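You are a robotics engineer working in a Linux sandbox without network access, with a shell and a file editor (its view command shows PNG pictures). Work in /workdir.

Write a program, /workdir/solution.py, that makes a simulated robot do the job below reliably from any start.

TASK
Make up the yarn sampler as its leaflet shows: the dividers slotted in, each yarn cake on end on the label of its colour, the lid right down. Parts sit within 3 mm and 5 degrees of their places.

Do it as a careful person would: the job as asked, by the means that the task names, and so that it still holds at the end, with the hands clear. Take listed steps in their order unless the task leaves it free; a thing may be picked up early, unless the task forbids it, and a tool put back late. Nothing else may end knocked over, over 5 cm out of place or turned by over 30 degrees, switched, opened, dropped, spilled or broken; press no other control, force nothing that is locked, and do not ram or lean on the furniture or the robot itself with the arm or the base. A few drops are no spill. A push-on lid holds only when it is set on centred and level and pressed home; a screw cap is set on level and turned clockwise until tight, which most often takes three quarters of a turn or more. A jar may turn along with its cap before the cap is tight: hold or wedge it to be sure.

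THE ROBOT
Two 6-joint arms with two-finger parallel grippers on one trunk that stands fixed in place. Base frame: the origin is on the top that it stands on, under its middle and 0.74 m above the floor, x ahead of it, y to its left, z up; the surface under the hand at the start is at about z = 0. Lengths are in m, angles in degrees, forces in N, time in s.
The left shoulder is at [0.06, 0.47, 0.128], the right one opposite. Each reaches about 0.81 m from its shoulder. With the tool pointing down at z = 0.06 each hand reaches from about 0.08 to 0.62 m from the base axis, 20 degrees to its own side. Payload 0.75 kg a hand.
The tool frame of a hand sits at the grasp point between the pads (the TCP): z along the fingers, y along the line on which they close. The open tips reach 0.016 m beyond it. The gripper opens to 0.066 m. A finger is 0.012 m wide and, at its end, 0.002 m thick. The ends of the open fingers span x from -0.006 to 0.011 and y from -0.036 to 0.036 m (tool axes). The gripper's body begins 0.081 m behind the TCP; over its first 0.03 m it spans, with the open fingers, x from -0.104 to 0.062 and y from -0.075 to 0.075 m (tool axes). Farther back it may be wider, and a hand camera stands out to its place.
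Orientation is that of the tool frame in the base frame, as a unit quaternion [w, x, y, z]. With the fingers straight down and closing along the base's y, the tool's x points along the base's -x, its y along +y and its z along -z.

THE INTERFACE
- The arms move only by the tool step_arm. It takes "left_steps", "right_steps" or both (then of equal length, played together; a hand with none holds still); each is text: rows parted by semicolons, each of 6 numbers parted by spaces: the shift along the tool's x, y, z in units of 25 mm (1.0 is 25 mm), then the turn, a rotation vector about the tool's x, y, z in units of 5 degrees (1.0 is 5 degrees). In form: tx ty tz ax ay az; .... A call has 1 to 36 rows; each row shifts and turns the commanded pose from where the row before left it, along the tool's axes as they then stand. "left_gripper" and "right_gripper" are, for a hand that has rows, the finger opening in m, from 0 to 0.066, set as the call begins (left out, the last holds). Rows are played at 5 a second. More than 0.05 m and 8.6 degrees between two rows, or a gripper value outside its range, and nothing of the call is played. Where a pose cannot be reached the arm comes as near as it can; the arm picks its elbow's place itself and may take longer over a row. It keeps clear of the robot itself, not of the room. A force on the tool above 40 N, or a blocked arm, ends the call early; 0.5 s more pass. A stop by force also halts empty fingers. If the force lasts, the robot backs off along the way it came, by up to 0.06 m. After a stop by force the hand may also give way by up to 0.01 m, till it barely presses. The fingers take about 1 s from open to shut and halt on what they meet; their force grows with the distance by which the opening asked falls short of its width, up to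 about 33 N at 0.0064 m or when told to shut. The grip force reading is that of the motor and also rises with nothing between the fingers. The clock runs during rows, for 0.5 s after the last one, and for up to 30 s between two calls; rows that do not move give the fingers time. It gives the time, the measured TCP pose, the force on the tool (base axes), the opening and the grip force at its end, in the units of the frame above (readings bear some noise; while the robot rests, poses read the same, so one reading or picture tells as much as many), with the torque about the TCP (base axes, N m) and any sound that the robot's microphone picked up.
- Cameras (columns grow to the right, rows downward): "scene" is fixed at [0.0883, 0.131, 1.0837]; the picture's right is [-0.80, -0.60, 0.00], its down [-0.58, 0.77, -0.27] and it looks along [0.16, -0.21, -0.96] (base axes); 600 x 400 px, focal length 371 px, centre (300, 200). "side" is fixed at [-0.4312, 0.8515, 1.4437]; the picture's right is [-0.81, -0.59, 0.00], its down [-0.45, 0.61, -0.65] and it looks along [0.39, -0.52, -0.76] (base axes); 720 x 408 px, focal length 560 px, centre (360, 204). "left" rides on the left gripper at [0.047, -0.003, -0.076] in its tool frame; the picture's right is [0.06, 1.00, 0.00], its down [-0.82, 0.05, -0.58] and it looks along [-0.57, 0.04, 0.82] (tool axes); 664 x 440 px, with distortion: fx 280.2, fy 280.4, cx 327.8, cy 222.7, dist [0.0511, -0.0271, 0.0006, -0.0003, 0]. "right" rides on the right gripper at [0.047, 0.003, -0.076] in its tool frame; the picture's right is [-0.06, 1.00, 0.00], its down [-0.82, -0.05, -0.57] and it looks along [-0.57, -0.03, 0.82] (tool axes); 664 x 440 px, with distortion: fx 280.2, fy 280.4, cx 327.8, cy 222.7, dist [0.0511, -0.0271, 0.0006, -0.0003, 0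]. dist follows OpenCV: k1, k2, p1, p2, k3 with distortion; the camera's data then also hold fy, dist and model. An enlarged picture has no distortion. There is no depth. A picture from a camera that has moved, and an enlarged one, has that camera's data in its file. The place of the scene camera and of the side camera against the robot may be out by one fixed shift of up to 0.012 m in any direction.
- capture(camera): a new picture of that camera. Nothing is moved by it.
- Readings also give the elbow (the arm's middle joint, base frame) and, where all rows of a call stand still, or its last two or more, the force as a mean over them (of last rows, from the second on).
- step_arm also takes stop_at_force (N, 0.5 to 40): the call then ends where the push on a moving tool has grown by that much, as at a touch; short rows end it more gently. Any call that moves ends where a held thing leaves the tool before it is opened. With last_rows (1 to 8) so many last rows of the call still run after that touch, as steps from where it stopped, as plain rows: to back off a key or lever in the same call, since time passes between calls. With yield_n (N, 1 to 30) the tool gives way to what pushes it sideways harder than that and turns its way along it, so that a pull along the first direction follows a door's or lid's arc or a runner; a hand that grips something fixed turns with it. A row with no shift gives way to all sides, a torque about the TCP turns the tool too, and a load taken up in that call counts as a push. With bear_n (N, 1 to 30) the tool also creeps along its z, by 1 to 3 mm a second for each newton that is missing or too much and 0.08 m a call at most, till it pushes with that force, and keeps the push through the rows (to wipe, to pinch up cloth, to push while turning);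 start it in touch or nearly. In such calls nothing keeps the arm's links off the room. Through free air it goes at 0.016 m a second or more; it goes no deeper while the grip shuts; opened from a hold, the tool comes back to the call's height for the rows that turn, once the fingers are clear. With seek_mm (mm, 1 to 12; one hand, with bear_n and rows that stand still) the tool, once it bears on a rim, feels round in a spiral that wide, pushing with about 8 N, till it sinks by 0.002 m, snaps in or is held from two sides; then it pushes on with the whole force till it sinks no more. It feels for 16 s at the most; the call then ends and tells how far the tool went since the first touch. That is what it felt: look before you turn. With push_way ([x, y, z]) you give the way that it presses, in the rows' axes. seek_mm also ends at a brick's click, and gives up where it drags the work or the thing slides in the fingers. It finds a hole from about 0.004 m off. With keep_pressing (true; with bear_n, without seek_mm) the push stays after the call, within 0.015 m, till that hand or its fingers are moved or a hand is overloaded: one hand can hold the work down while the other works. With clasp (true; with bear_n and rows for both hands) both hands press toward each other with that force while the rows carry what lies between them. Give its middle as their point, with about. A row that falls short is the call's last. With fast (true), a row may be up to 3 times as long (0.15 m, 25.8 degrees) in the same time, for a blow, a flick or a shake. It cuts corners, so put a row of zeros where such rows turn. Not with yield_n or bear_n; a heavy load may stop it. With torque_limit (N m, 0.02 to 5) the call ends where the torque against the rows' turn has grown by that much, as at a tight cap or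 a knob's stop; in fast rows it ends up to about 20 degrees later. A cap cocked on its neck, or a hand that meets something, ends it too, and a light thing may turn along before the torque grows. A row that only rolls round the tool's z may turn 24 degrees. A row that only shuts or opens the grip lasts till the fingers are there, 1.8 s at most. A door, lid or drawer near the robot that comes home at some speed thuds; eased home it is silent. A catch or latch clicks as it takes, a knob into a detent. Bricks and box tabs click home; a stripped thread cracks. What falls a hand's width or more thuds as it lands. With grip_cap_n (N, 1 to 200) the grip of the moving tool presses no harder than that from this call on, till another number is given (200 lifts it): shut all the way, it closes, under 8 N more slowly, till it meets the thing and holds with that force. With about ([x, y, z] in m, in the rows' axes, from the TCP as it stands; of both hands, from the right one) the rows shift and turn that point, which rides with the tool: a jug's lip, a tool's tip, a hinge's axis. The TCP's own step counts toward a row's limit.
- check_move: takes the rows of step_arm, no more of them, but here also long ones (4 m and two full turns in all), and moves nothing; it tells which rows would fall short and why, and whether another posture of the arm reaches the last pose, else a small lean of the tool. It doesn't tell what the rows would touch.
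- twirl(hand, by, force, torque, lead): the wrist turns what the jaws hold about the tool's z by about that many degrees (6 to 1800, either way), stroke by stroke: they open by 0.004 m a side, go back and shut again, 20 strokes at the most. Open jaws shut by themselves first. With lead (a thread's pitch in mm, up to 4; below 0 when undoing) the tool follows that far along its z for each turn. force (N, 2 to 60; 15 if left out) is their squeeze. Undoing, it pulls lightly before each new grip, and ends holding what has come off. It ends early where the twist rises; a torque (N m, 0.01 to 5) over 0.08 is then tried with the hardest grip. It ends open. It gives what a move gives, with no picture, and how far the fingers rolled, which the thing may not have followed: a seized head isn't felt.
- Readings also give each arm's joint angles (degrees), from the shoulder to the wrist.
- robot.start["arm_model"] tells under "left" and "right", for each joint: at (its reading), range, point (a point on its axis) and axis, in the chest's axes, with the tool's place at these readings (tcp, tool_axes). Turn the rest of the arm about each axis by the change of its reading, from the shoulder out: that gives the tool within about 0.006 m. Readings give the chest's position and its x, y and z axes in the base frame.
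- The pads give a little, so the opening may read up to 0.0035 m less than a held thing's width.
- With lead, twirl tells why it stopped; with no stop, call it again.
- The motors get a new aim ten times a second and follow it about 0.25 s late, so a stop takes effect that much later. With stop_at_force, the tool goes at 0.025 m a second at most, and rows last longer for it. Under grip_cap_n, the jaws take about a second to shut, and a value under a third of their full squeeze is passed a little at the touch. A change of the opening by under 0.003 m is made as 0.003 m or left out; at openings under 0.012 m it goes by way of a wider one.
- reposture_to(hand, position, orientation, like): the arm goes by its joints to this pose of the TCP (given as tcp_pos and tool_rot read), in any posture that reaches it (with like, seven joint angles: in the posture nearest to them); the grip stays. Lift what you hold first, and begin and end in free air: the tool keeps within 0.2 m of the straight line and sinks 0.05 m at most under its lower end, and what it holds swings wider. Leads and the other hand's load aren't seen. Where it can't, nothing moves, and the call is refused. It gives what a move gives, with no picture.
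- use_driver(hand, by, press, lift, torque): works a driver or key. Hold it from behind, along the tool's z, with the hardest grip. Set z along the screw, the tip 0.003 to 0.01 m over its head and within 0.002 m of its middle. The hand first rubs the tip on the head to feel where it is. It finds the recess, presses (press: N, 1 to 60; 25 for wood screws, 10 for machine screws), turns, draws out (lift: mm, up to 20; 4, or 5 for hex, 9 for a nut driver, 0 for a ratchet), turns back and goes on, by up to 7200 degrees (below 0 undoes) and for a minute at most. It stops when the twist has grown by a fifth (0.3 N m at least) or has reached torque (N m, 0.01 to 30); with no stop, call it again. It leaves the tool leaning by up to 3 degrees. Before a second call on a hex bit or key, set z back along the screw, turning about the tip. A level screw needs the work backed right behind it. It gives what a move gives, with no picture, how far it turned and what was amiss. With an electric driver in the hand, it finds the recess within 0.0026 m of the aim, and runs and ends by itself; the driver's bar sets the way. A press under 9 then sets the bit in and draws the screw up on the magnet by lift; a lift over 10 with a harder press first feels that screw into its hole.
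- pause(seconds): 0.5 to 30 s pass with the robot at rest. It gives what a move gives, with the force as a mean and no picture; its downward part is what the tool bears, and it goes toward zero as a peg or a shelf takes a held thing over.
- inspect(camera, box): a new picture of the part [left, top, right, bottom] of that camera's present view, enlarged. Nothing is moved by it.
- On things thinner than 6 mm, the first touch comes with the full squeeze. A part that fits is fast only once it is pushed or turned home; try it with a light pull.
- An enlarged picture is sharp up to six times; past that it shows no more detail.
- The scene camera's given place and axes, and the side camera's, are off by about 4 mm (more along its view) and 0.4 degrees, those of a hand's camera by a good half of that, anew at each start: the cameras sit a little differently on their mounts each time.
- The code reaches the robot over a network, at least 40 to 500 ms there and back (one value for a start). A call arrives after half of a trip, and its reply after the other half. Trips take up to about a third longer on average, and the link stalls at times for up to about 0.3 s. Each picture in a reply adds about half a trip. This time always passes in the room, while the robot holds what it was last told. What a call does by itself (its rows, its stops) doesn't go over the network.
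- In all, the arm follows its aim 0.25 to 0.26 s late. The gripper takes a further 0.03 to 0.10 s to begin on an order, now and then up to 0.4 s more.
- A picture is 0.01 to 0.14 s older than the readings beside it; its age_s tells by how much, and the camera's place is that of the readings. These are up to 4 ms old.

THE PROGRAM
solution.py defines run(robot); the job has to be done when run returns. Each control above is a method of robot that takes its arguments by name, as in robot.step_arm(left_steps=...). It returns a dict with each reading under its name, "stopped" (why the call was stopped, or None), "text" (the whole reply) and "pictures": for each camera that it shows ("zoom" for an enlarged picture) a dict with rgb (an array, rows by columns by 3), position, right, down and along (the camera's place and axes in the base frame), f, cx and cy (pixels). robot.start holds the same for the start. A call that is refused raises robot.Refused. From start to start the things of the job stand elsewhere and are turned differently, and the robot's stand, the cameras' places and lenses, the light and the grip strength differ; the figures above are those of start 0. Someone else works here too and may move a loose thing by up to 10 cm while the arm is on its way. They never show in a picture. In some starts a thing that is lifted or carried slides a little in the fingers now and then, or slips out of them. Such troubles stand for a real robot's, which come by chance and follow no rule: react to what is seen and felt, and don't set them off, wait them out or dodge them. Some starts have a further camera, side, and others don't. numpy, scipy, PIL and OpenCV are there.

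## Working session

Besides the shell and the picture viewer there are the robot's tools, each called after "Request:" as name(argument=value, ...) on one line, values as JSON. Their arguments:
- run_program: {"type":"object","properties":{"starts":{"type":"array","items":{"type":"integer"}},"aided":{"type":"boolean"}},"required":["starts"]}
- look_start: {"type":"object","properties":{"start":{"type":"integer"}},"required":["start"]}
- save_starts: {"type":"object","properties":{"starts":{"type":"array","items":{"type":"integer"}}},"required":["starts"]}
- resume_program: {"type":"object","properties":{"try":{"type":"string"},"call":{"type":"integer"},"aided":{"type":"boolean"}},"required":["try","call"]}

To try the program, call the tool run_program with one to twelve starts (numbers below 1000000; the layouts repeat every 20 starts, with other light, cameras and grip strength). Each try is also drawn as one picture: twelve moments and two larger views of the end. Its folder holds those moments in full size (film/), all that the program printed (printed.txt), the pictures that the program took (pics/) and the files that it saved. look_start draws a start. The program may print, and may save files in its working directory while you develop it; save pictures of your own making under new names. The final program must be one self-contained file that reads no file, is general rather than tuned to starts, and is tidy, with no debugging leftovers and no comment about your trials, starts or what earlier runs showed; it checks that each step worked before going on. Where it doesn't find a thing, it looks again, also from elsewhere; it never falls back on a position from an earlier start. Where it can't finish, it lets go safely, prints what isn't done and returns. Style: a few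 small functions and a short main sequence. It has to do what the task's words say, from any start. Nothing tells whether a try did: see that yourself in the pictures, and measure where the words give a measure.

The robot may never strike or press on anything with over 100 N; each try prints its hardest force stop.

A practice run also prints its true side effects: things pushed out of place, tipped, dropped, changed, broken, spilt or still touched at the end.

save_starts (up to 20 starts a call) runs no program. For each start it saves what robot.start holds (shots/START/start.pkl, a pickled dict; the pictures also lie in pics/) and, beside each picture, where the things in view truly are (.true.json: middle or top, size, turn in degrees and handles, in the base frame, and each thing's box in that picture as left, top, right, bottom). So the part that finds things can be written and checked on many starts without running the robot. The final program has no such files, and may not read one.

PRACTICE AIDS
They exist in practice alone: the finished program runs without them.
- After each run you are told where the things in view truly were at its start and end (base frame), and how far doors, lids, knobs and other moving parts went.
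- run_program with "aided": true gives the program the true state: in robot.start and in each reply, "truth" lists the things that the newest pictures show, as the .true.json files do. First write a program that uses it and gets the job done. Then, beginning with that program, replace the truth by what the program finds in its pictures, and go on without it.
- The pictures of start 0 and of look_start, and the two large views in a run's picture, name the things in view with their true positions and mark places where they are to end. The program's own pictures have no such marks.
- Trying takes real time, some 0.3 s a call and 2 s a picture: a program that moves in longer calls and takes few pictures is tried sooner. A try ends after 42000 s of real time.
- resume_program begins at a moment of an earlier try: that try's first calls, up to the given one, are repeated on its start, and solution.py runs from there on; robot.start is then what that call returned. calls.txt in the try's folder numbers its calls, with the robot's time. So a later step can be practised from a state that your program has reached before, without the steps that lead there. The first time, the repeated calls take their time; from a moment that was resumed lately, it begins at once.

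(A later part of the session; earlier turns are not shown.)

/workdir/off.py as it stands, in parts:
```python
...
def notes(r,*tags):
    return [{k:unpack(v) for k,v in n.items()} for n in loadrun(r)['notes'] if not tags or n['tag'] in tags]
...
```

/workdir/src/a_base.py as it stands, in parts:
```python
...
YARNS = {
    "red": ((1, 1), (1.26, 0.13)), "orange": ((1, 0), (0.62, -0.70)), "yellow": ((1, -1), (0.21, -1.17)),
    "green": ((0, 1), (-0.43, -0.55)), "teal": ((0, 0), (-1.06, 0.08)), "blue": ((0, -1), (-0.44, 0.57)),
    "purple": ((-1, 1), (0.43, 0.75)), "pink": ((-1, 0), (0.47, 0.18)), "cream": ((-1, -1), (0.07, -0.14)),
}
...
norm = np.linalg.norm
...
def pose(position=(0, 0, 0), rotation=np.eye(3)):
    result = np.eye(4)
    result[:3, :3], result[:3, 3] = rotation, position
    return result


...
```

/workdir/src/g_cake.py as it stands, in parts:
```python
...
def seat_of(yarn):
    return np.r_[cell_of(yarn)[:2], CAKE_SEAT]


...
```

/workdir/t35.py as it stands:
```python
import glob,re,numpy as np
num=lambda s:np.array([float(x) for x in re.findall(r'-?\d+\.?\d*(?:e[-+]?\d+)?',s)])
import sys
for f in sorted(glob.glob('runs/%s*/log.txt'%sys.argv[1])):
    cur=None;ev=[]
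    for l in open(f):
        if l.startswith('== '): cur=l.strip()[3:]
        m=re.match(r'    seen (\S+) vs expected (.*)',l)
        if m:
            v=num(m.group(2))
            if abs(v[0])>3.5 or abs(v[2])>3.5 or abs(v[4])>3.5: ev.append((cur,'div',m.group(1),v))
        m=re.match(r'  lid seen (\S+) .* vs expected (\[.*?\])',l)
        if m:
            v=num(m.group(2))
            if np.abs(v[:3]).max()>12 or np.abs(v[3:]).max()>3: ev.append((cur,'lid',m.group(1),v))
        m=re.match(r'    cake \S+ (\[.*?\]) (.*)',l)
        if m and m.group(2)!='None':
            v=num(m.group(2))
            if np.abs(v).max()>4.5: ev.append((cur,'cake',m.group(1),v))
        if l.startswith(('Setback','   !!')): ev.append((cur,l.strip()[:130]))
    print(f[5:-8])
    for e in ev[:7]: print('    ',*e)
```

Request:
run_program(starts=[2000,2021,2042,2063,2084,2105,2126,2147,2168,2189,2210,2231])

```text
start 2000: the program ran to its end; ended at 1275 s after 752 calls; force stops 0; side effects: none; picture: runs/025_start2000/film.png
truly, at the start (base frame, m): pale divider middle [0.198, 0.068, 0.027], turned -90.0 degrees; dark divider middle [0.475, 0.068, 0.027], turned -90.0 degrees; pale divider middle [0.198, -0.156, 0.027], turned -90.0 degrees; dark divider middle [0.475, -0.156, 0.027], turned -90.0 degrees; sample cake middle [0.333, -0.383, 0.033], turned -90.0 degrees; sample cake middle [0.415, -0.219, 0.033], turned -50.0 degrees; sample cake middle [0.251, -0.301, 0.033], turned -10.0 degrees; sample cake middle [0.415, -0.383, 0.033], turned 30.0 degrees; sample cake middle [0.258, -0.202, 0.033], turned 85.0 degrees; sample cake middle [0.333, -0.219, 0.033], turned 110.0 degrees; sample cake middle [0.415, -0.301, 0.033], turned 150.0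 degrees; sample cake middle [0.251, -0.383, 0.033], turned -170.0 degrees; sample cake middle [0.333, -0.301, 0.033], turned -130.0 degrees; sampler lid middle [0.332, 0.303, 0.041], turned -173.0 degrees; sampler box middle [0.335, -0.044, 0.028], turned -90.0 degrees; sampler board middle [0.34, -0.044, 0.011], turned -90.0 degrees
truly, at the end (base frame, m): pale divider middle [0.364, -0.044, 0.032], turned -90.0 degrees; dark divider middle [0.334, -0.012, 0.032], turned 0.0 degrees; pale divider middle [0.304, -0.044, 0.032], turned -90.0 degrees; dark divider middle [0.334, -0.076, 0.032], turned 180.0 degrees; sample cake middle [0.395, 0.02, 0.038], turned -66.0 degrees; sample cake middle [0.394, -0.044, 0.038], turned -43.0 degrees; sample cake middle [0.395, -0.107, 0.038], turned -12.0 degrees; sample cake middle [0.335, 0.02, 0.038], turned 64.0 degrees; sample cake middle [0.334, -0.043, 0.038], turned 72.0 degrees; sample cake middle [0.334, -0.107, 0.038], turned 108.0 degrees; sample cake middle [0.275, 0.021, 0.038], turned 166.0 degrees; sample cake middle [0.274, -0.044, 0.038], turned -153.0 degrees; sample cake middle [0.275, -0.107, 0.038], turned -121.0 degrees; sampler lid middle [0.335, -0.044, 0.063], turned 90.0 degrees; yellow baby jumper middle [0.622, 0.741, 0.029], its own corners (two of the hem, then the upper outer ends) [[0.581, 0.812, 0.006], [0.688, 0.63, 0.009], [0.673, 0.77, 0.008], [0.665, 0.769, 0.005]], the middle of its top edge [0.659, 0.798, 0.019], 21% lying open; finishing basket middle [0.625, 0.725, 0.04], turned -90.0 degrees
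Setback: the green cake is not where it should be
The sampler is made up.

start 2021: the program ran to its end; ended at 1106 s after 674 calls; force stops 0; side effects: none; picture: runs/025_start2021/film.png
truly, at the start (base frame, m): pale divider middle [0.198, 0.068, 0.027], turned -90.0 degrees; dark divider middle [0.475, 0.068, 0.027], turned -90.0 degrees; pale divider middle [0.198, -0.156, 0.027], turned -90.0 degrees; dark divider middle [0.475, -0.156, 0.027], turned -90.0 degrees; sample cake middle [0.333, -0.383, 0.033], turned -90.0 degrees; sample cake middle [0.415, -0.219, 0.033], turned -50.0 degrees; sample cake middle [0.251, -0.301, 0.033], turned -10.0 degrees; sample cake middle [0.415, -0.383, 0.033], turned 30.0 degrees; sample cake middle [0.251, -0.219, 0.033], turned 70.0 degrees; sample cake middle [0.333, -0.219, 0.033], turned 110.0 degrees; sample cake middle [0.415, -0.301, 0.033], turned 150.0 degrees; sample cake middle [0.251, -0.383, 0.033], turned -170.0 degrees; sample cake middle [0.333, -0.301, 0.033], turned -130.0 degrees; sampler lid middle [0.335, 0.25, 0.041], turned -172.0 degrees; finishing basket middle [0.625, 0.725, 0.04], turned -90.0 degrees; yellow baby jumper middle [0.622, 0.741, 0.029], its own corners (two of the hem, then the upper outer ends) [[0.58, 0.812, 0.006], [0.688, 0.631, 0.009], [0.673, 0.771, 0.008], [0.665, 0.769, 0.005]], the middle of its top edge [0.659, 0.798, 0.019], 21% lying open
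truly, at the end (base frame, m): pale divider middle [0.364, -0.045, 0.032], turned -90.0 degrees; dark divider middle [0.334, -0.013, 0.032], turned 0.0 degrees; pale divider middle [0.304, -0.045, 0.032], turned -90.0 degrees; dark divider middle [0.334, -0.076, 0.032], turned -180.0 degrees; sample cake middle [0.394, 0.02, 0.038], turned -62.0 degrees; sample cake middle [0.396, -0.042, 0.038], turned -43.0 degrees; sample cake middle [0.394, -0.108, 0.038], turned -11.0 degrees; sample cake middle [0.335, 0.02, 0.038], turned 57.0 degrees; sample cake middle [0.335, -0.044, 0.038], turned 59.0 degrees; sample cake middle [0.335, -0.109, 0.038], turned 109.0 degrees; sample cake middle [0.275, 0.02, 0.038], turned 166.0 degrees; sample cake middle [0.275, -0.046, 0.038], turned -152.0 degrees; sample cake middle [0.275, -0.11, 0.038], turned -121.0 degrees; sampler lid middle [0.334, -0.044, 0.063], turned 90.0 degrees; yellow baby jumper middle [0.622, 0.741, 0.029], its own corners (two of the hem, then the upper outer ends) [[0.58, 0.812, 0.006], [0.688, 0.631, 0.009], [0.673, 0.771, 0.008], [0.665, 0.769, 0.005]], the middle of its top edge [0.659, 0.798, 0.019], 21% lying open; finishing basket middle [0.625, 0.725, 0.04], turned -90.0 degrees
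Setback: the red cake is not where it should be
The sampler is made up.

start 2042: the program ran to its end; ended at 999 s after 648 calls; force stops 0; side effects: none; picture: runs/025_start2042/film.png
truly, at the start (base frame, m): pale divider middle [0.198, 0.068, 0.027], turned -90.0 degrees; dark divider middle [0.475, 0.068, 0.027], turned -90.0 degrees; pale divider middle [0.198, -0.156, 0.027], turned -90.0 degrees; dark divider middle [0.475, -0.156, 0.027], turned -90.0 degrees; sample cake middle [0.333, -0.383, 0.033], turned -90.0 degrees; sample cake middle [0.415, -0.219, 0.033], turned -50.0 degrees; sample cake middle [0.251, -0.301, 0.033], turned -10.0 degrees; sample cake middle [0.415, -0.383, 0.033], turned 30.0 degrees; sample cake middle [0.251, -0.219, 0.033], turned 70.0 degrees; sample cake middle [0.333, -0.219, 0.033], turned 110.0 degrees; sample cake middle [0.425, -0.302, 0.033], turned -76.0 degrees; sample cake middle [0.251, -0.383, 0.033], turned -170.0 degrees; sample cake middle [0.333, -0.301, 0.033], turned -130.0 degrees; sampler lid middle [0.306, 0.305, 0.041], turned -156.0 degrees; yellow baby jumper middle [0.622, 0.741, 0.029], its own corners (two of the hem, then the upper outer ends) [[0.581, 0.812, 0.006], [0.688, 0.63, 0.009], [0.673, 0.77, 0.008], [0.665, 0.769, 0.005]], the middle of its top edge [0.659, 0.798, 0.019], 21% lying open; finishing basket middle [0.625, 0.725, 0.04], turned -90.0 degrees
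truly, at the end (base frame, m): pale divider middle [0.364, -0.045, 0.032], turned -90.0 degrees; dark divider middle [0.334, -0.013, 0.032], turned 0.0 degrees; pale divider middle [0.304, -0.045, 0.032], turned -90.0 degrees; dark divider middle [0.334, -0.077, 0.032], turned -180.0 degrees; sample cake middle [0.394, 0.02, 0.038], turned -66.0 degrees; sample cake middle [0.394, -0.044, 0.038], turned -43.0 degrees; sample cake middle [0.394, -0.108, 0.038], turned -12.0 degrees; sample cake middle [0.333, 0.02, 0.038], turned 57.0 degrees; sample cake middle [0.334, -0.045, 0.038], turned 57.0 degrees; sample cake middle [0.333, -0.109, 0.038], turned 109.0 degrees; sample cake middle [0.275, 0.02, 0.038], turned -59.0 degrees; sample cake middle [0.275, -0.045, 0.038], turned -150.0 degrees; sample cake middle [0.274, -0.11, 0.038], turned -121.0 degrees; sampler lid middle [0.334, -0.045, 0.063], turned 90.0 degrees; yellow baby jumper middle [0.622, 0.741, 0.029], its own corners (two of the hem, then the upper outer ends) [[0.581, 0.812, 0.006], [0.688, 0.63, 0.009], [0.673, 0.77, 0.008], [0.665, 0.769, 0.005]], the middle of its top edge [0.659, 0.798, 0.019], 21% lying open; finishing basket middle [0.625, 0.725, 0.04], turned -90.0 degrees
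The sampler is made up.

start 2063: the program ran to its end; ended at 960 s after 634 calls; force stops 0; side effects: none; picture: runs/025_start2063/film.png
truly, at the start (base frame, m): pale divider middle [0.198, 0.068, 0.027], turned -90.0 degrees; dark divider middle [0.475, 0.068, 0.027], turned -90.0 degrees; pale divider middle [0.198, -0.156, 0.027], turned -90.0 degrees; dark divider middle [0.475, -0.156, 0.027], turned -90.0 degrees; sample cake middle [0.333, -0.383, 0.033], turned -90.0 degrees; sample cake middle [0.415, -0.219, 0.033], turned -50.0 degrees; sample cake middle [0.251, -0.301, 0.033], turned -10.0 degrees; sample cake middle [0.415, -0.383, 0.033], turned 30.0 degrees; sample cake middle [0.251, -0.219, 0.033], turned 70.0 degrees; sample cake middle [0.333, -0.219, 0.033], turned 110.0 degrees; sample cake middle [0.415, -0.301, 0.033], turned 150.0 degrees; sample cake middle [0.251, -0.383, 0.033], turned -170.0 degrees; sample cake middle [0.333, -0.301, 0.033], turned -130.0 degrees; sampler lid middle [0.281, 0.294, 0.041], turned -15.0 degrees; finishing basket middle [0.625, 0.725, 0.04], turned -90.0 degrees; yellow baby jumper middle [0.622, 0.741, 0.029], its own corners (two of the hem, then the upper outer ends) [[0.58, 0.812, 0.006], [0.688, 0.631, 0.009], [0.673, 0.771, 0.008], [0.665, 0.769, 0.005]], the middle of its top edge [0.659, 0.798, 0.019], 21% lying open
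truly, at the end (base frame, m): pale divider middle [0.364, -0.043, 0.032], turned -90.0 degrees; dark divider middle [0.334, -0.011, 0.032], turned 0.0 degrees; pale divider middle [0.304, -0.044, 0.032], turned -90.0 degrees; dark divider middle [0.334, -0.075, 0.032], turned -180.0 degrees; sample cake middle [0.395, 0.021, 0.038], turned -66.0 degrees; sample cake middle [0.394, -0.042, 0.038], turned -43.0 degrees; sample cake middle [0.394, -0.106, 0.038], turned -10.0 degrees; sample cake middle [0.334, 0.022, 0.038], turned 57.0 degrees; sample cake middle [0.335, -0.042, 0.038], turned 59.0 degrees; sample cake middle [0.333, -0.107, 0.038], turned 110.0 degrees; sample cake middle [0.274, 0.022, 0.038], turned 166.0 degrees; sample cake middle [0.274, -0.043, 0.038], turned -152.0 degrees; sample cake middle [0.274, -0.106, 0.038], turned -121.0 degrees; sampler lid middle [0.334, -0.043, 0.063], turned -90.0 degrees; finishing basket middle [0.625, 0.725, 0.04], turned -90.0 degrees
The sampler is made up.

start 2084: the program ran to its end; ended at 1112 s after 696 calls; force stops 0; side effects: none; picture: runs/025_start2084/film.png
truly, at the start (base frame, m): pale divider middle [0.198, 0.068, 0.027], turned -90.0 degrees; dark divider middle [0.475, 0.068, 0.027], turned -90.0 degrees; pale divider middle [0.198, -0.156, 0.027], turned -90.0 degrees; dark divider middle [0.475, -0.156, 0.027], turned -90.0 degrees; sample cake middle [0.333, -0.383, 0.033], turned -90.0 degrees; sample cake middle [0.415, -0.219, 0.033], turned -50.0 degrees; sample cake middle [0.251, -0.301, 0.033], turned -10.0 degrees; sample cake middle [0.415, -0.383, 0.033], turned 30.0 degrees; sample cake middle [0.251, -0.219, 0.033], turned 70.0 degrees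; sample cake middle [0.333, -0.219, 0.033], turned 110.0 degrees; sample cake middle [0.415, -0.301, 0.033], turned 150.0 degrees; sample cake middle [0.251, -0.383, 0.033], turned -170.0 degrees; sample cake middle [0.334, -0.317, 0.033], turned 177.0 degrees; sampler lid middle [0.335, 0.221, 0.041], turned -90.0 degrees; finishing basket middle [0.625, 0.725, 0.04], turned -90.0 degrees; yellow baby jumper middle [0.622, 0.741, 0.029], its own corners (two of the hem, then the upper outer ends) [[0.58, 0.812, 0.006], [0.688, 0.631, 0.009], [0.673, 0.771, 0.008], [0.665, 0.769, 0.005]], the middle of its top edge [0.659, 0.798, 0.019], 21% lying open
truly, at the end (base frame, m): pale divider middle [0.364, -0.044, 0.032], turned -90.0 degrees; dark divider middle [0.334, -0.011, 0.032], turned 0.0 degrees; pale divider middle [0.304, -0.044, 0.032], turned -90.0 degrees; dark divider middle [0.334, -0.075, 0.032], turned -180.0 degrees; sample cake middle [0.395, 0.02, 0.038], turned -84.0 degrees; sample cake middle [0.395, -0.042, 0.038], turned -43.0 degrees; sample cake middle [0.394, -0.107, 0.038], turned -11.0 degrees; sample cake middle [0.334, 0.021, 0.038], turned 56.0 degrees; sample cake middle [0.335, -0.043, 0.038], turned 58.0 degrees; sample cake middle [0.334, -0.107, 0.038], turned 110.0 degrees; sample cake middle [0.274, 0.021, 0.038], turned 166.0 degrees; sample cake middle [0.274, -0.044, 0.038], turned -152.0 degrees; sample cake middle [0.275, -0.108, 0.038], turned -171.0 degrees; sampler lid middle [0.334, -0.044, 0.063], turned -90.0 degrees; yellow baby jumper middle [0.622, 0.741, 0.029], its own corners (two of the hem, then the upper outer ends) [[0.58, 0.812, 0.006], [0.688, 0.631, 0.009], [0.673, 0.771, 0.008], [0.665, 0.769, 0.005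]], the middle of its top edge [0.659, 0.798, 0.019], 21% lying open; finishing basket middle [0.625, 0.725, 0.04], turned -90.0 degrees
The sampler is made up.

start 2105: the program ran to its end; ended at 1056 s after 585 calls; force stops 0; side effects: none; picture: runs/025_start2105/film.png
truly, at the start (base frame, m): pale divider middle [0.198, 0.068, 0.027], turned -90.0 degrees; dark divider middle [0.475, 0.068, 0.027], turned -90.0 degrees; pale divider middle [0.198, -0.156, 0.027], turned -90.0 degrees; dark divider middle [0.475, -0.156, 0.027], turned -90.0 degrees; sample cake middle [0.333, -0.383, 0.033], turned -90.0 degrees; sample cake middle [0.421, -0.206, 0.033], turned 94.0 degrees; sample cake middle [0.251, -0.301, 0.033], turned -10.0 degrees; sample cake middle [0.415, -0.383, 0.033], turned 30.0 degrees; sample cake middle [0.251, -0.219, 0.033], turned 70.0 degrees; sample cake middle [0.333, -0.219, 0.033], turned 110.0 degrees; sample cake middle [0.415, -0.301, 0.033], turned 150.0 degrees; sample cake middle [0.251, -0.383, 0.033], turned -170.0 degrees; sample cake middle [0.333, -0.301, 0.033], turned -130.0 degrees; sampler lid middle [0.341, 0.272, 0.041], turned 76.0 degrees; finishing basket middle [0.625, 0.725, 0.04], turned -90.0 degrees; yellow baby jumper middle [0.622, 0.741, 0.029], its own corners (two of the hem, then the upper outer ends) [[0.58, 0.812, 0.006], [0.688, 0.631, 0.009], [0.673, 0.771, 0.008], [0.665, 0.769, 0.005]], the middle of its top edge [0.659, 0.798, 0.019], 21% lying open
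truly, at the end (base frame, m): pale divider middle [0.364, -0.043, 0.032], turned -90.0 degrees; dark divider middle [0.334, -0.011, 0.032], turned 0.0 degrees; pale divider middle [0.304, -0.043, 0.032], turned -90.0 degrees; dark divider middle [0.334, -0.075, 0.032], turned -180.0 degrees; sample cake middle [0.394, 0.021, 0.038], turned -66.0 degrees; sample cake middle [0.394, -0.043, 0.038], turned 99.0 degrees; sample cake middle [0.393, -0.106, 0.038], turned -11.0 degrees; sample cake middle [0.333, 0.02, 0.038], turned 54.0 degrees; sample cake middle [0.333, -0.043, 0.038], turned 59.0 degrees; sample cake middle [0.334, -0.108, 0.038], turned 109.0 degrees; sample cake middle [0.274, 0.02, 0.038], turned 166.0 degrees; sample cake middle [0.273, -0.044, 0.038], turned -152.0 degrees; sample cake middle [0.275, -0.107, 0.038], turned -120.0 degrees; sampler lid middle [0.334, -0.043, 0.063], turned 90.0 degrees; yellow baby jumper middle [0.622, 0.741, 0.029], its own corners (two of the hem, then the upper outer ends) [[0.58, 0.812, 0.006], [0.688, 0.631, 0.009], [0.673, 0.771, 0.008], [0.665, 0.769, 0.005]], the middle of its top edge [0.659, 0.798, 0.019], 21% lying open; finishing basket middle [0.625, 0.725, 0.04], turned -90.0 degrees
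The sampler is made up.

start 2126: the program ran to its end; ended at 986 s after 611 calls; force stops 0; side effects: none; picture: runs/025_start2126/film.png
truly, at the start (base frame, m): pale divider middle [0.198, 0.068, 0.027], turned -90.0 degrees; dark divider middle [0.475, 0.068, 0.027], turned -90.0 degrees; pale divider middle [0.198, -0.156, 0.027], turned -90.0 degrees; dark divider middle [0.475, -0.156, 0.027], turned -90.0 degrees; sample cake middle [0.333, -0.383, 0.033], turned -90.0 degrees; sample cake middle [0.415, -0.219, 0.033], turned -50.0 degrees; sample cake middle [0.251, -0.301, 0.033], turned -10.0 degrees; sample cake middle [0.415, -0.383, 0.033], turned 30.0 degrees; sample cake middle [0.251, -0.219, 0.033], turned 70.0 degrees; sample cake middle [0.333, -0.219, 0.033], turned 110.0 degrees; sample cake middle [0.415, -0.301, 0.033], turned 150.0 degrees; sample cake middle [0.251, -0.383, 0.033], turned -170.0 degrees; sample cake middle [0.333, -0.301, 0.033], turned -130.0 degrees; sampler lid middle [0.386, 0.274, 0.041], turned 92.0 degrees; finishing basket middle [0.625, 0.725, 0.04], turned -90.0 degrees; yellow baby jumper middle [0.622, 0.741, 0.029], its own corners (two of the hem, then the upper outer ends) [[0.58, 0.812, 0.006], [0.688, 0.631, 0.009], [0.673, 0.771, 0.008], [0.665, 0.769, 0.005]], the middle of its top edge [0.659, 0.798, 0.019], 21% lying open
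truly, at the end (base frame, m): pale divider middle [0.364, -0.043, 0.032], turned -90.0 degrees; dark divider middle [0.334, -0.011, 0.032], turned 0.0 degrees; pale divider middle [0.304, -0.043, 0.032], turned -90.0 degrees; dark divider middle [0.334, -0.075, 0.032], turned 180.0 degrees; sample cake middle [0.394, 0.02, 0.038], turned -65.0 degrees; sample cake middle [0.395, -0.042, 0.038], turned -43.0 degrees; sample cake middle [0.394, -0.106, 0.038], turned -9.0 degrees; sample cake middle [0.335, 0.021, 0.038], turned 57.0 degrees; sample cake middle [0.333, -0.043, 0.038], turned 60.0 degrees; sample cake middle [0.334, -0.106, 0.038], turned 110.0 degrees; sample cake middle [0.275, 0.022, 0.038], turned 166.0 degrees; sample cake middle [0.274, -0.043, 0.038], turned -151.0 degrees; sample cake middle [0.274, -0.107, 0.038], turned -120.0 degrees; sampler lid middle [0.333, -0.042, 0.063], turned 90.0 degrees; yellow baby jumper middle [0.622, 0.741, 0.029], its own corners (two of the hem, then the upper outer ends) [[0.58, 0.812, 0.006], [0.688, 0.631, 0.009], [0.673, 0.771, 0.008], [0.665, 0.769, 0.005]], the middle of its top edge [0.659, 0.798, 0.019], 21% lying open; finishing basket middle [0.625, 0.725, 0.04], turned -90.0 degrees
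Setback: the cream cake is not where it should be
The sampler is made up.

start 2147: the program ran to its end; ended at 1014 s after 623 calls; force stops 0; side effects: none; picture: runs/025_start2147/film.png
truly, at the start (base frame, m): pale divider middle [0.198, 0.068, 0.027], turned -90.0 degrees; dark divider middle [0.475, 0.068, 0.027], turned -90.0 degrees; pale divider middle [0.198, -0.156, 0.027], turned -90.0 degrees; dark divider middle [0.475, -0.156, 0.027], turned -90.0 degrees; sample cake middle [0.333, -0.383, 0.033], turned -90.0 degrees; sample cake middle [0.415, -0.219, 0.033], turned -50.0 degrees; sample cake middle [0.251, -0.301, 0.033], turned -10.0 degrees; sample cake middle [0.415, -0.383, 0.033], turned 30.0 degrees; sample cake middle [0.251, -0.219, 0.033], turned 70.0 degrees; sample cake middle [0.333, -0.219, 0.033], turned 110.0 degrees; sample cake middle [0.415, -0.301, 0.033], turned 150.0 degrees; sample cake middle [0.251, -0.383, 0.033], turned -170.0 degrees; sample cake middle [0.333, -0.301, 0.033], turned -130.0 degrees; sampler lid middle [0.351, 0.294, 0.041], turned 96.0 degrees; yellow baby jumper middle [0.622, 0.741, 0.029], its own corners (two of the hem, then the upper outer ends) [[0.58, 0.812, 0.006], [0.688, 0.631, 0.009], [0.673, 0.771, 0.008], [0.665, 0.769, 0.005]], the middle of its top edge [0.659, 0.798, 0.019], 21% lying open; finishing basket middle [0.625, 0.725, 0.04], turned -90.0 degrees
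truly, at the end (base frame, m): pale divider middle [0.364, -0.045, 0.032], turned -90.0 degrees; dark divider middle [0.334, -0.013, 0.032], turned 0.0 degrees; pale divider middle [0.305, -0.045, 0.032], turned -90.0 degrees; dark divider middle [0.334, -0.077, 0.032], turned -180.0 degrees; sample cake middle [0.393, 0.02, 0.038], turned -67.0 degrees; sample cake middle [0.394, -0.044, 0.038], turned -44.0 degrees; sample cake middle [0.393, -0.108, 0.038], turned -12.0 degrees; sample cake middle [0.334, 0.02, 0.038], turned 56.0 degrees; sample cake middle [0.333, -0.045, 0.038], turned 58.0 degrees; sample cake middle [0.334, -0.108, 0.038], turned 109.0 degrees; sample cake middle [0.274, 0.02, 0.038], turned 166.0 degrees; sample cake middle [0.274, -0.044, 0.038], turned -153.0 degrees; sample cake middle [0.274, -0.108, 0.038], turned -120.0 degrees; sampler lid middle [0.335, -0.045, 0.063], turned 90.0 degrees; yellow baby jumper middle [0.622, 0.741, 0.029], its own corners (two of the hem, then the upper outer ends) [[0.58, 0.812, 0.006], [0.688, 0.631, 0.009], [0.673, 0.771, 0.008], [0.665, 0.769, 0.005]], the middle of its top edge [0.659, 0.798, 0.019], 21% lying open; finishing basket middle [0.625, 0.725, 0.04], turned -90.0 degrees
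The sampler is made up.

start 2168: the program ran to its end; ended at 1054 s after 691 calls; force stops 0; side effects: none; picture: runs/025_start2168/film.png
truly, at the start (base frame, m): pale divider middle [0.198, 0.068, 0.027], turned -90.0 degrees; dark divider middle [0.475, 0.068, 0.027], turned -90.0 degrees; pale divider middle [0.198, -0.156, 0.027], turned -90.0 degrees; dark divider middle [0.475, -0.156, 0.027], turned -90.0 degrees; sample cake middle [0.333, -0.383, 0.033], turned -90.0 degrees; sample cake middle [0.415, -0.219, 0.033], turned -50.0 degrees; sample cake middle [0.251, -0.301, 0.033], turned -10.0 degrees; sample cake middle [0.415, -0.383, 0.033], turned 30.0 degrees; sample cake middle [0.251, -0.219, 0.033], turned 70.0 degrees; sample cake middle [0.333, -0.219, 0.033], turned 110.0 degrees; sample cake middle [0.415, -0.301, 0.033], turned 150.0 degrees; sample cake middle [0.251, -0.383, 0.033], turned -170.0 degrees; sample cake middle [0.333, -0.301, 0.033], turned -130.0 degrees; sampler lid middle [0.335, 0.221, 0.041], turned -90.0 degrees; finishing basket middle [0.625, 0.725, 0.04], turned -90.0 degrees; yellow baby jumper middle [0.622, 0.741, 0.029], its own corners (two of the hem, then the upper outer ends) [[0.581, 0.812, 0.006], [0.688, 0.63, 0.009], [0.673, 0.77, 0.008], [0.665, 0.769, 0.005]], the middle of its top edge [0.659, 0.798, 0.019], 21% lying open
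truly, at the end (base frame, m): pale divider middle [0.305, -0.045, 0.032], turned -90.0 degrees; dark divider middle [0.335, -0.012, 0.032], turned 0.0 degrees; pale divider middle [0.365, -0.044, 0.032], turned -90.0 degrees; dark divider middle [0.335, -0.076, 0.032], turned -180.0 degrees; sample cake middle [0.395, 0.021, 0.038], turned -66.0 degrees; sample cake middle [0.396, -0.042, 0.038], turned -28.0 degrees; sample cake middle [0.396, -0.107, 0.038], turned -10.0 degrees; sample cake middle [0.335, 0.02, 0.038], turned 59.0 degrees; sample cake middle [0.336, -0.043, 0.038], turned 59.0 degrees; sample cake middle [0.336, -0.107, 0.038], turned 110.0 degrees; sample cake middle [0.274, 0.019, 0.038], turned 166.0 degrees; sample cake middle [0.275, -0.044, 0.038], turned -151.0 degrees; sample cake middle [0.276, -0.109, 0.038], turned -119.0 degrees; sampler lid middle [0.335, -0.044, 0.063], turned -90.0 degrees; yellow baby jumper middle [0.622, 0.741, 0.029], its own corners (two of the hem, then the upper outer ends) [[0.581, 0.812, 0.006], [0.688, 0.63, 0.009], [0.673, 0.77, 0.008], [0.665, 0.769, 0.005]], the middle of its top edge [0.659, 0.798, 0.019], 21% lying open; finishing basket middle [0.625, 0.725, 0.04], turned -90.0 degrees
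Setback: the orange cake is not where it should be
The sampler is made up.

start 2189: the program ran to its end; ended at 1202 s after 599 calls; force stops 0; side effects: none; picture: runs/025_start2189/film.png
truly, at the start (base frame, m): pale divider middle [0.198, 0.068, 0.027], turned -90.0 degrees; dark divider middle [0.475, 0.068, 0.027], turned -90.0 degrees; pale divider middle [0.198, -0.156, 0.027], turned -90.0 degrees; dark divider middle [0.475, -0.156, 0.027], turned -90.0 degrees; sample cake middle [0.333, -0.383, 0.033], turned -90.0 degrees; sample cake middle [0.42, -0.207, 0.033], turned 86.0 degrees; sample cake middle [0.251, -0.301, 0.033], turned -10.0 degrees; sample cake middle [0.415, -0.383, 0.033], turned 30.0 degrees; sample cake middle [0.24, -0.2, 0.033], turned -90.0 degrees; sample cake middle [0.333, -0.219, 0.033], turned 110.0 degrees; sample cake middle [0.415, -0.301, 0.033], turned 150.0 degrees; sample cake middle [0.251, -0.383, 0.033], turned -170.0 degrees; sample cake middle [0.333, -0.301, 0.033], turned -130.0 degrees; sampler lid middle [0.337, 0.253, 0.041], turned -83.0 degrees; finishing basket middle [0.625, 0.725, 0.04], turned -90.0 degrees; yellow baby jumper middle [0.622, 0.741, 0.029], its own corners (two of the hem, then the upper outer ends) [[0.581, 0.812, 0.006], [0.688, 0.63, 0.009], [0.673, 0.77, 0.008], [0.665, 0.769, 0.005]], the middle of its top edge [0.659, 0.798, 0.019], 21% lying open
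truly, at the end (base frame, m): pale divider middle [0.364, -0.044, 0.032], turned -90.0 degrees; dark divider middle [0.334, -0.012, 0.032], turned 0.0 degrees; pale divider middle [0.304, -0.044, 0.032], turned -90.0 degrees; dark divider middle [0.334, -0.076, 0.032], turned -180.0 degrees; sample cake middle [0.395, 0.022, 0.038], turned -66.0 degrees; sample cake middle [0.394, -0.043, 0.038], turned 93.0 degrees; sample cake middle [0.395, -0.108, 0.038], turned -12.0 degrees; sample cake middle [0.335, 0.021, 0.038], turned 57.0 degrees; sample cake middle [0.336, -0.043, 0.038], turned -105.0 degrees; sample cake middle [0.334, -0.107, 0.038], turned 110.0 degrees; sample cake middle [0.275, 0.021, 0.038], turned 166.0 degrees; sample cake middle [0.275, -0.044, 0.038], turned -152.0 degrees; sample cake middle [0.275, -0.107, 0.038], turned -120.0 degrees; sampler lid middle [0.334, -0.044, 0.063], turned -90.0 degrees; yellow baby jumper middle [0.622, 0.741, 0.029], its own corners (two of the hem, then the upper outer ends) [[0.581, 0.812, 0.006], [0.688, 0.63, 0.009], [0.673, 0.77, 0.008], [0.665, 0.769, 0.005]], the middle of its top edge [0.659, 0.798, 0.019], 21% lying open; finishing basket middle [0.625, 0.725, 0.04], turned -90.0 degrees
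The sampler is made up.

start 2210: the program ran to its end; ended at 1032 s after 613 calls; force stops 0; side effects: none; picture: runs/025_start2210/film.png
truly, at the start (base frame, m): pale divider middle [0.198, 0.068, 0.027], turned -90.0 degrees; dark divider middle [0.475, 0.068, 0.027], turned -90.0 degrees; pale divider middle [0.198, -0.156, 0.027], turned -90.0 degrees; dark divider middle [0.475, -0.156, 0.027], turned -90.0 degrees; sample cake middle [0.333, -0.383, 0.033], turned -90.0 degrees; sample cake middle [0.415, -0.219, 0.033], turned -50.0 degrees; sample cake middle [0.251, -0.301, 0.033], turned -10.0 degrees; sample cake middle [0.415, -0.383, 0.033], turned 30.0 degrees; sample cake middle [0.251, -0.219, 0.033], turned 70.0 degrees; sample cake middle [0.333, -0.219, 0.033], turned 110.0 degrees; sample cake middle [0.415, -0.301, 0.033], turned 150.0 degrees; sample cake middle [0.251, -0.383, 0.033], turned -170.0 degrees; sample cake middle [0.333, -0.301, 0.033], turned -130.0 degrees; sampler lid middle [0.355, 0.209, 0.041], turned 89.0 degrees; finishing basket middle [0.625, 0.725, 0.04], turned -90.0 degrees; yellow baby jumper middle [0.622, 0.741, 0.029], its own corners (two of the hem, then the upper outer ends) [[0.581, 0.812, 0.006], [0.688, 0.63, 0.009], [0.673, 0.77, 0.008], [0.665, 0.769, 0.005]], the middle of its top edge [0.659, 0.798, 0.019], 21% lying open
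truly, at the end (base frame, m): pale divider middle [0.364, -0.043, 0.032], turned -90.0 degrees; dark divider middle [0.334, -0.012, 0.032], turned 0.0 degrees; pale divider middle [0.304, -0.043, 0.032], turned -90.0 degrees; dark divider middle [0.334, -0.076, 0.032], turned -180.0 degrees; sample cake middle [0.394, 0.02, 0.038], turned -65.0 degrees; sample cake middle [0.395, -0.042, 0.038], turned -44.0 degrees; sample cake middle [0.394, -0.107, 0.038], turned -12.0 degrees; sample cake middle [0.334, 0.021, 0.038], turned 57.0 degrees; sample cake middle [0.334, -0.044, 0.038], turned 57.0 degrees; sample cake middle [0.334, -0.107, 0.038], turned 108.0 degrees; sample cake middle [0.274, 0.021, 0.038], turned 166.0 degrees; sample cake middle [0.274, -0.044, 0.038], turned -153.0 degrees; sample cake middle [0.274, -0.107, 0.038], turned -121.0 degrees; sampler lid middle [0.333, -0.043, 0.063], turned 90.0 degrees; yellow baby jumper middle [0.622, 0.741, 0.029], its own corners (two of the hem, then the upper outer ends) [[0.581, 0.812, 0.006], [0.688, 0.63, 0.009], [0.673, 0.77, 0.008], [0.665, 0.769, 0.005]], the middle of its top edge [0.659, 0.798, 0.019], 21% lying open; finishing basket middle [0.625, 0.725, 0.04], turned -90.0 degrees
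The sampler is made up.

start 2231: the program ran to its end; ended at 1341 s after 711 calls; force stops 0; side effects: none; picture: runs/025_start2231/film.png
truly, at the start (base frame, m): pale divider middle [0.198, 0.068, 0.027], turned -90.0 degrees; dark divider middle [0.475, 0.068, 0.027], turned -90.0 degrees; pale divider middle [0.198, -0.156, 0.027], turned -90.0 degrees; dark divider middle [0.475, -0.156, 0.027], turned -90.0 degrees; sample cake middle [0.333, -0.383, 0.033], turned -90.0 degrees; sample cake middle [0.415, -0.219, 0.033], turned -50.0 degrees; sample cake middle [0.251, -0.301, 0.033], turned -10.0 degrees; sample cake middle [0.415, -0.383, 0.033], turned 30.0 degrees; sample cake middle [0.251, -0.219, 0.033], turned 70.0 degrees; sample cake middle [0.333, -0.219, 0.033], turned 110.0 degrees; sample cake middle [0.415, -0.301, 0.033], turned 150.0 degrees; sample cake middle [0.251, -0.383, 0.033], turned -170.0 degrees; sample cake middle [0.333, -0.301, 0.033], turned -130.0 degrees; sampler lid middle [0.36, 0.318, 0.041], turned 42.0 degrees; sampler box middle [0.335, -0.044, 0.028], turned -90.0 degrees; sampler board middle [0.34, -0.044, 0.011], turned -90.0 degrees
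truly, at the end (base frame, m): pale divider middle [0.305, -0.044, 0.032], turned -90.0 degrees; dark divider middle [0.335, -0.012, 0.032], turned 0.0 degrees; pale divider middle [0.365, -0.044, 0.032], turned -90.0 degrees; dark divider middle [0.334, -0.076, 0.032], turned 180.0 degrees; sample cake middle [0.396, 0.019, 0.038], turned -64.0 degrees; sample cake middle [0.394, -0.044, 0.038], turned -44.0 degrees; sample cake middle [0.395, -0.107, 0.038], turned -12.0 degrees; sample cake middle [0.334, 0.02, 0.038], turned 54.0 degrees; sample cake middle [0.334, -0.044, 0.038], turned 58.0 degrees; sample cake middle [0.334, -0.107, 0.038], turned 108.0 degrees; sample cake middle [0.275, 0.019, 0.038], turned 167.0 degrees; sample cake middle [0.275, -0.044, 0.038], turned -154.0 degrees; sample cake middle [0.274, -0.108, 0.038], turned -124.0 degrees; sampler lid middle [0.334, -0.044, 0.063], turned 90.0 degrees; yellow baby jumper middle [0.622, 0.741, 0.029], its own corners (two of the hem, then the upper outer ends) [[0.581, 0.812, 0.006], [0.688, 0.63, 0.009], [0.673, 0.77, 0.008], [0.665, 0.769, 0.005]], the middle of its top edge [0.659, 0.798, 0.019], 21% lying open; finishing basket middle [0.625, 0.725, 0.04], turned -90.0 degrees
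The sampler is made up.
```

```bash
cd /workdir && ls runs/025_start2021 | head -40 | tr '\n' ' '; cat runs/025_start2021/printed.txt | head -5; grep -n -E "== |scene|down|cake |Setback|plan" runs/025_start2021/log.txt | sed -n '1,200p' | grep -A32 "the red cake [0-9]" | cut -c1-150; python t35.py 025
```

```text
calls.txt ck_1.pkl ck_10.pkl ck_11.pkl ck_12.pkl ck_13.pkl ck_14.pkl ck_15.pkl ck_2.pkl ck_3.pkl ck_4.pkl ck_5.pkl ck_6.pkl ck_7.pkl ck_8.pkl ck_9.pkl film film.png log.txt notes.pkl pics printed.txt solution.py Setback: the red cake is not where it should be
The sampler is made up.
164:== the red cake 265
167:  scene red [ -61.  -403.    -5.1]
168:  plan right 16 18
169:    cake red [  -1. -339.    0.] None
170:Setback: the red cake is not where it should be
172:  scene red [ -81.8 -425.2   -5.1]
173:  plan right 16 15
174:    cake red [ -21.8 -361.2    0. ] [-1.2 -0.8  0. ]
175:  gripped the red cake right 0.0488 13.3
176:    cake red [ -23. -362.    0.] [-0.8  0.4  0. ]
178:    cake red [58.38 63.54 54.69] [ 0.  -0.4  0. ]
180:    cake red [59.84 63.56  7.48] [-0.4  0.   0. ]
181:  down [-0.56 -0.44  2.38]
183:  scene red [-0.2  0.   0. ]
184:== the orange cake 316
187:  scene orange [  20.8 -175.4   -5.1]
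188:  plan right 4 35
189:    cake orange [  80.8 -175.4    0. ] [0.  0.4 0. ]
190:  gripped the orange cake right 0.0488 13.3
191:    cake orange [  80.8 -175.     0. ] [1.2 0.4 0. ]
193:    cake orange [59.92 -0.48 64.36] [ 0.  -0.4  0. ]
196:    cake orange [59.65 -0.58  6.4 ] [0.  0.8 0. ]
197:  down [-0.35  0.22  1.3 ]
199:  scene orange [0.4 1.2 0. ]
200:== the yellow cake 352
203:  scene yellow [-143.2 -192.6   -5.1]
204:  plan right 4 42
205:    cake yellow [ -83.2 -256.6    0. ] [-0.4 -0.4  0. ]
206:  gripped the yellow cake right 0.0484 13.1
207:    cake yellow [ -83.6 -257.     0. ] [-1.2  0.4  0. ]
209:    cake yellow [ 60.39 -64.37  61.43] [ 1.2 -0.4  0. ]
212:    cake yellow [ 59.47 -64.15   7.26] [-0.4  0.4  0. ]
213:  down [-0.93  0.25  2.16]
025_start2000
     the green cake 393 Setback: the green cake is not where it should be
     the lid 616 lid 0.70 [ 0.19  2.53  0.62  3.61  0.07 -0.15]
     the lid 616 lid 0.70 [-0.07  2.93  0.22  3.09 -0.05 -0.21]
     the lid 616 lid 0.63 [-0.29  2.87 -0.39  3.16  0.42 -0.21]
     the lid 616 lid 0.72 [-0.53  2.65  0.25  3.37  0.28 -0.02]
025_start2021
     a pale divider 94 div 0.75 [-10.09  -0.9    1.39   0.45   0.5    0.19]
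     the red cake 265 Setback: the red cake is not where it should be
025_start2042
     a dark divider 223 div 0.83 [ 1.2  -0.28  3.78 -0.14 -0.23 -0.3 ]
025_start2063
025_start2084
025_start2105
     the purple cake 426 cake [-60.42  63.68  63.88] [-0.8  0.4 -6. ]
025_start2126
     the cream cake 511 Setback: the cream cake is not where it should be
025_start2147
     a dark divider 150 div 0.76 [-0.58  0.35 -4.13  0.4   0.27  0.56]
025_start2168
     the orange cake 287 Setback: the orange cake is not where it should be
025_start2189
025_start2210
025_start2231
```

```bash
cd /workdir && cat > t54.py <<'E'
from off import *
# true end places of run 025 (mm): pale x (2), pale y (2), dark x (2), dark y (2), nine cakes
T={
2000:([364,304],[-44,-44],[334,334],[-12,-76],[395,20,394,-44,395,-107,335,20,334,-43,334,-107,275,21,274,-44,275,-107]),
2021:([364,304],[-45,-45],[334,334],[-13,-76],[394,20,396,-42,394,-108,335,20,335,-44,335,-109,275,20,275,-46,275,-110]),
2042:([364,304],[-45,-45],[334,334],[-13,-77],[394,20,394,-44,394,-108,333,20,334,-45,333,-109,275,20,275,-45,274,-110]),
2063:([364,304],[-43,-44],[334,334],[-11,-75],[395,21,394,-42,394,-106,334,22,335,-42,333,-107,274,22,274,-43,274,-106]),
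2084:([364,304],[-44,-44],[334,334],[-11,-75],[395,20,395,-42,394,-107,334,21,335,-43,334,-107,274,21,274,-44,275,-108]),
2105:([364,304],[-43,-43],[334,334],[-11,-75],[394,21,394,-43,393,-106,333,20,333,-43,334,-108,274,20,273,-44,275,-107]),
2126:([364,304],[-43,-43],[334,334],[-11,-75],[394,20,395,-42,394,-106,335,21,333,-43,334,-106,275,22,274,-43,274,-107]),
2147:([364,305],[-45,-45],[334,334],[-13,-77],[393,20,394,-44,393,-108,334,20,333,-45,334,-108,274,20,274,-44,274,-108]),
2168:([305,365],[-45,-44],[335,335],[-12,-76],[395,21,396,-42,396,-107,335,20,336,-43,336,-107,274,19,275,-44,276,-109]),
2189:([364,304],[-44,-44],[334,334],[-12,-76],[395,22,394,-43,395,-108,335,21,336,-43,334,-107,275,21,275,-44,275,-107]),
2210:([364,304],[-43,-43],[334,334],[-12,-76],[394,20,395,-42,394,-107,334,21,334,-44,334,-107,274,21,274,-44,274,-107]),
2231:([305,365],[-44,-44],[335,334],[-12,-76],[396,19,394,-44,395,-107,334,20,334,-44,334,-107,275,19,275,-44,274,-108])}
seats=np.array([seat_of(y)[:2] for y in YARNS])*1e3
TT=[];MM=[]
for s,(px,py,dx,dy,c) in T.items():
    box=np.array([np.mean(px+dx),np.mean(py+dy)])
    true=np.reshape(c,(9,2))-box-seats
    n=notes('025_start%d'%s,'survey')[-1]
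    meas=np.array([n['cakes'][y][:2] for y in YARNS])*1e3-seats
    TT.append(true);MM.append(meas)
    print(s,'box',box,'true max %.1f'%norm(true,axis=1).max(),'meas max %.1f'%norm(meas,axis=1).max(),'mean true-meas',(true-meas).mean(0),'sd',(true-meas).std(0), 'cam',n['views'][0].pose[:3,3])
TT=np.array(TT);MM=np.array(MM)
print('true mean\n',TT.mean(0).T,'\nmeas mean\n',MM.mean(0).T,'\ndiff sd\n',(TT-MM).std(0).T)
print(np.c_[TT[1],MM[1]])
E
python t54.py
```

```text
2000 box [334. -44.] true max 1.4 meas max 1.2 mean true-meas [ 0.78 -0.11] sd [0.29 0.31] cam [-0.28  0.19  1.08]
2021 box [334.   -44.75] true max 3.4 meas max 2.3 mean true-meas [0.78 0.31] sd [0.46 0.45] cam [-0.24 -0.1   1.1 ]
2042 box [334. -45.] true max 1.4 meas max 2.0 mean true-meas [ 0.64 -0.2 ] sd [0.34 0.41] cam [-0.41  0.24  1.06]
2063 box [334.   -43.25] true max 1.6 meas max 1.5 mean true-meas [0.24 0.09] sd [0.25 0.23] cam [-0.27 -0.04  1.11]
2084 box [334.  -43.5] true max 1.8 meas max 1.1 mean true-meas [0.47 0.48] sd [0.3  0.43] cam [-0.41 -0.13  1.05]
2105 box [334. -43.] true max 1.4 meas max 1.9 mean true-meas [ 0.51 -0.29] sd [0.5  0.46] cam [-0.46  0.05  1.07]
2126 box [334. -43.] true max 1.4 meas max 1.3 mean true-meas [0.36 0.02] sd [0.35 0.29] cam [-0.3  -0.03  1.11]
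2147 box [334.25 -45.  ] true max 1.6 meas max 1.4 mean true-meas [0.13 0.13] sd [0.3  0.19] cam [-0.16  0.15  1.13]
2168 box [335.   -44.25] true max 2.5 meas max 1.9 mean true-meas [ 0.33 -0.02] sd [0.63 0.35] cam [-0.42  0.18  1.05]
2189 box [334. -44.] true max 2.2 meas max 1.6 mean true-meas [0.58 0.09] sd [0.29 0.4 ] cam [-0.33  0.13  1.11]
2210 box [334.  -43.5] true max 1.8 meas max 1.8 mean true-meas [0.02 0.17] sd [0.53 0.28] cam [-0.15  0.12  1.14]
2231 box [334.75 -44.  ] true max 1.6 meas max 1.9 mean true-meas [0.45 0.38] sd [0.23 0.36] cam [-0.42  0.1   1.08]
true mean
 [[ 0.33  0.42  0.08  0.08  0.17 -0.08  0.33  0.17  0.42]
 [ 0.27  1.1   0.85  0.44  0.44  0.52  0.44 -0.15  0.1 ]] 
meas mean
 [[ 0.07 -0.05 -0.57 -0.3  -0.2  -0.53 -0.03 -0.07 -0.37]
 [ 0.15  0.82  0.93  0.27  0.15  0.5   0.25 -0.27  0.43]] 
diff sd
 [[0.41 0.47 0.53 0.51 0.43 0.29 0.35 0.35 0.4 ]
 [0.34 0.5  0.34 0.29 0.46 0.35 0.3  0.43 0.31]]
[[ 0.    0.75 -0.2   0.  ]
 [ 2.    2.75  0.8   2.2 ]
 [ 0.    0.75 -1.6   0.6 ]
 [ 1.    0.75 -0.2   0.8 ]
 [ 1.    0.75  0.4  -0.2 ]
 [ 1.   -0.25  0.6  -0.4 ]
 [ 1.    0.75  0.6   0.2 ]
 [ 1.   -1.25  0.6  -1.6 ]
 [ 1.   -1.25  0.   -0.6 ]]
```

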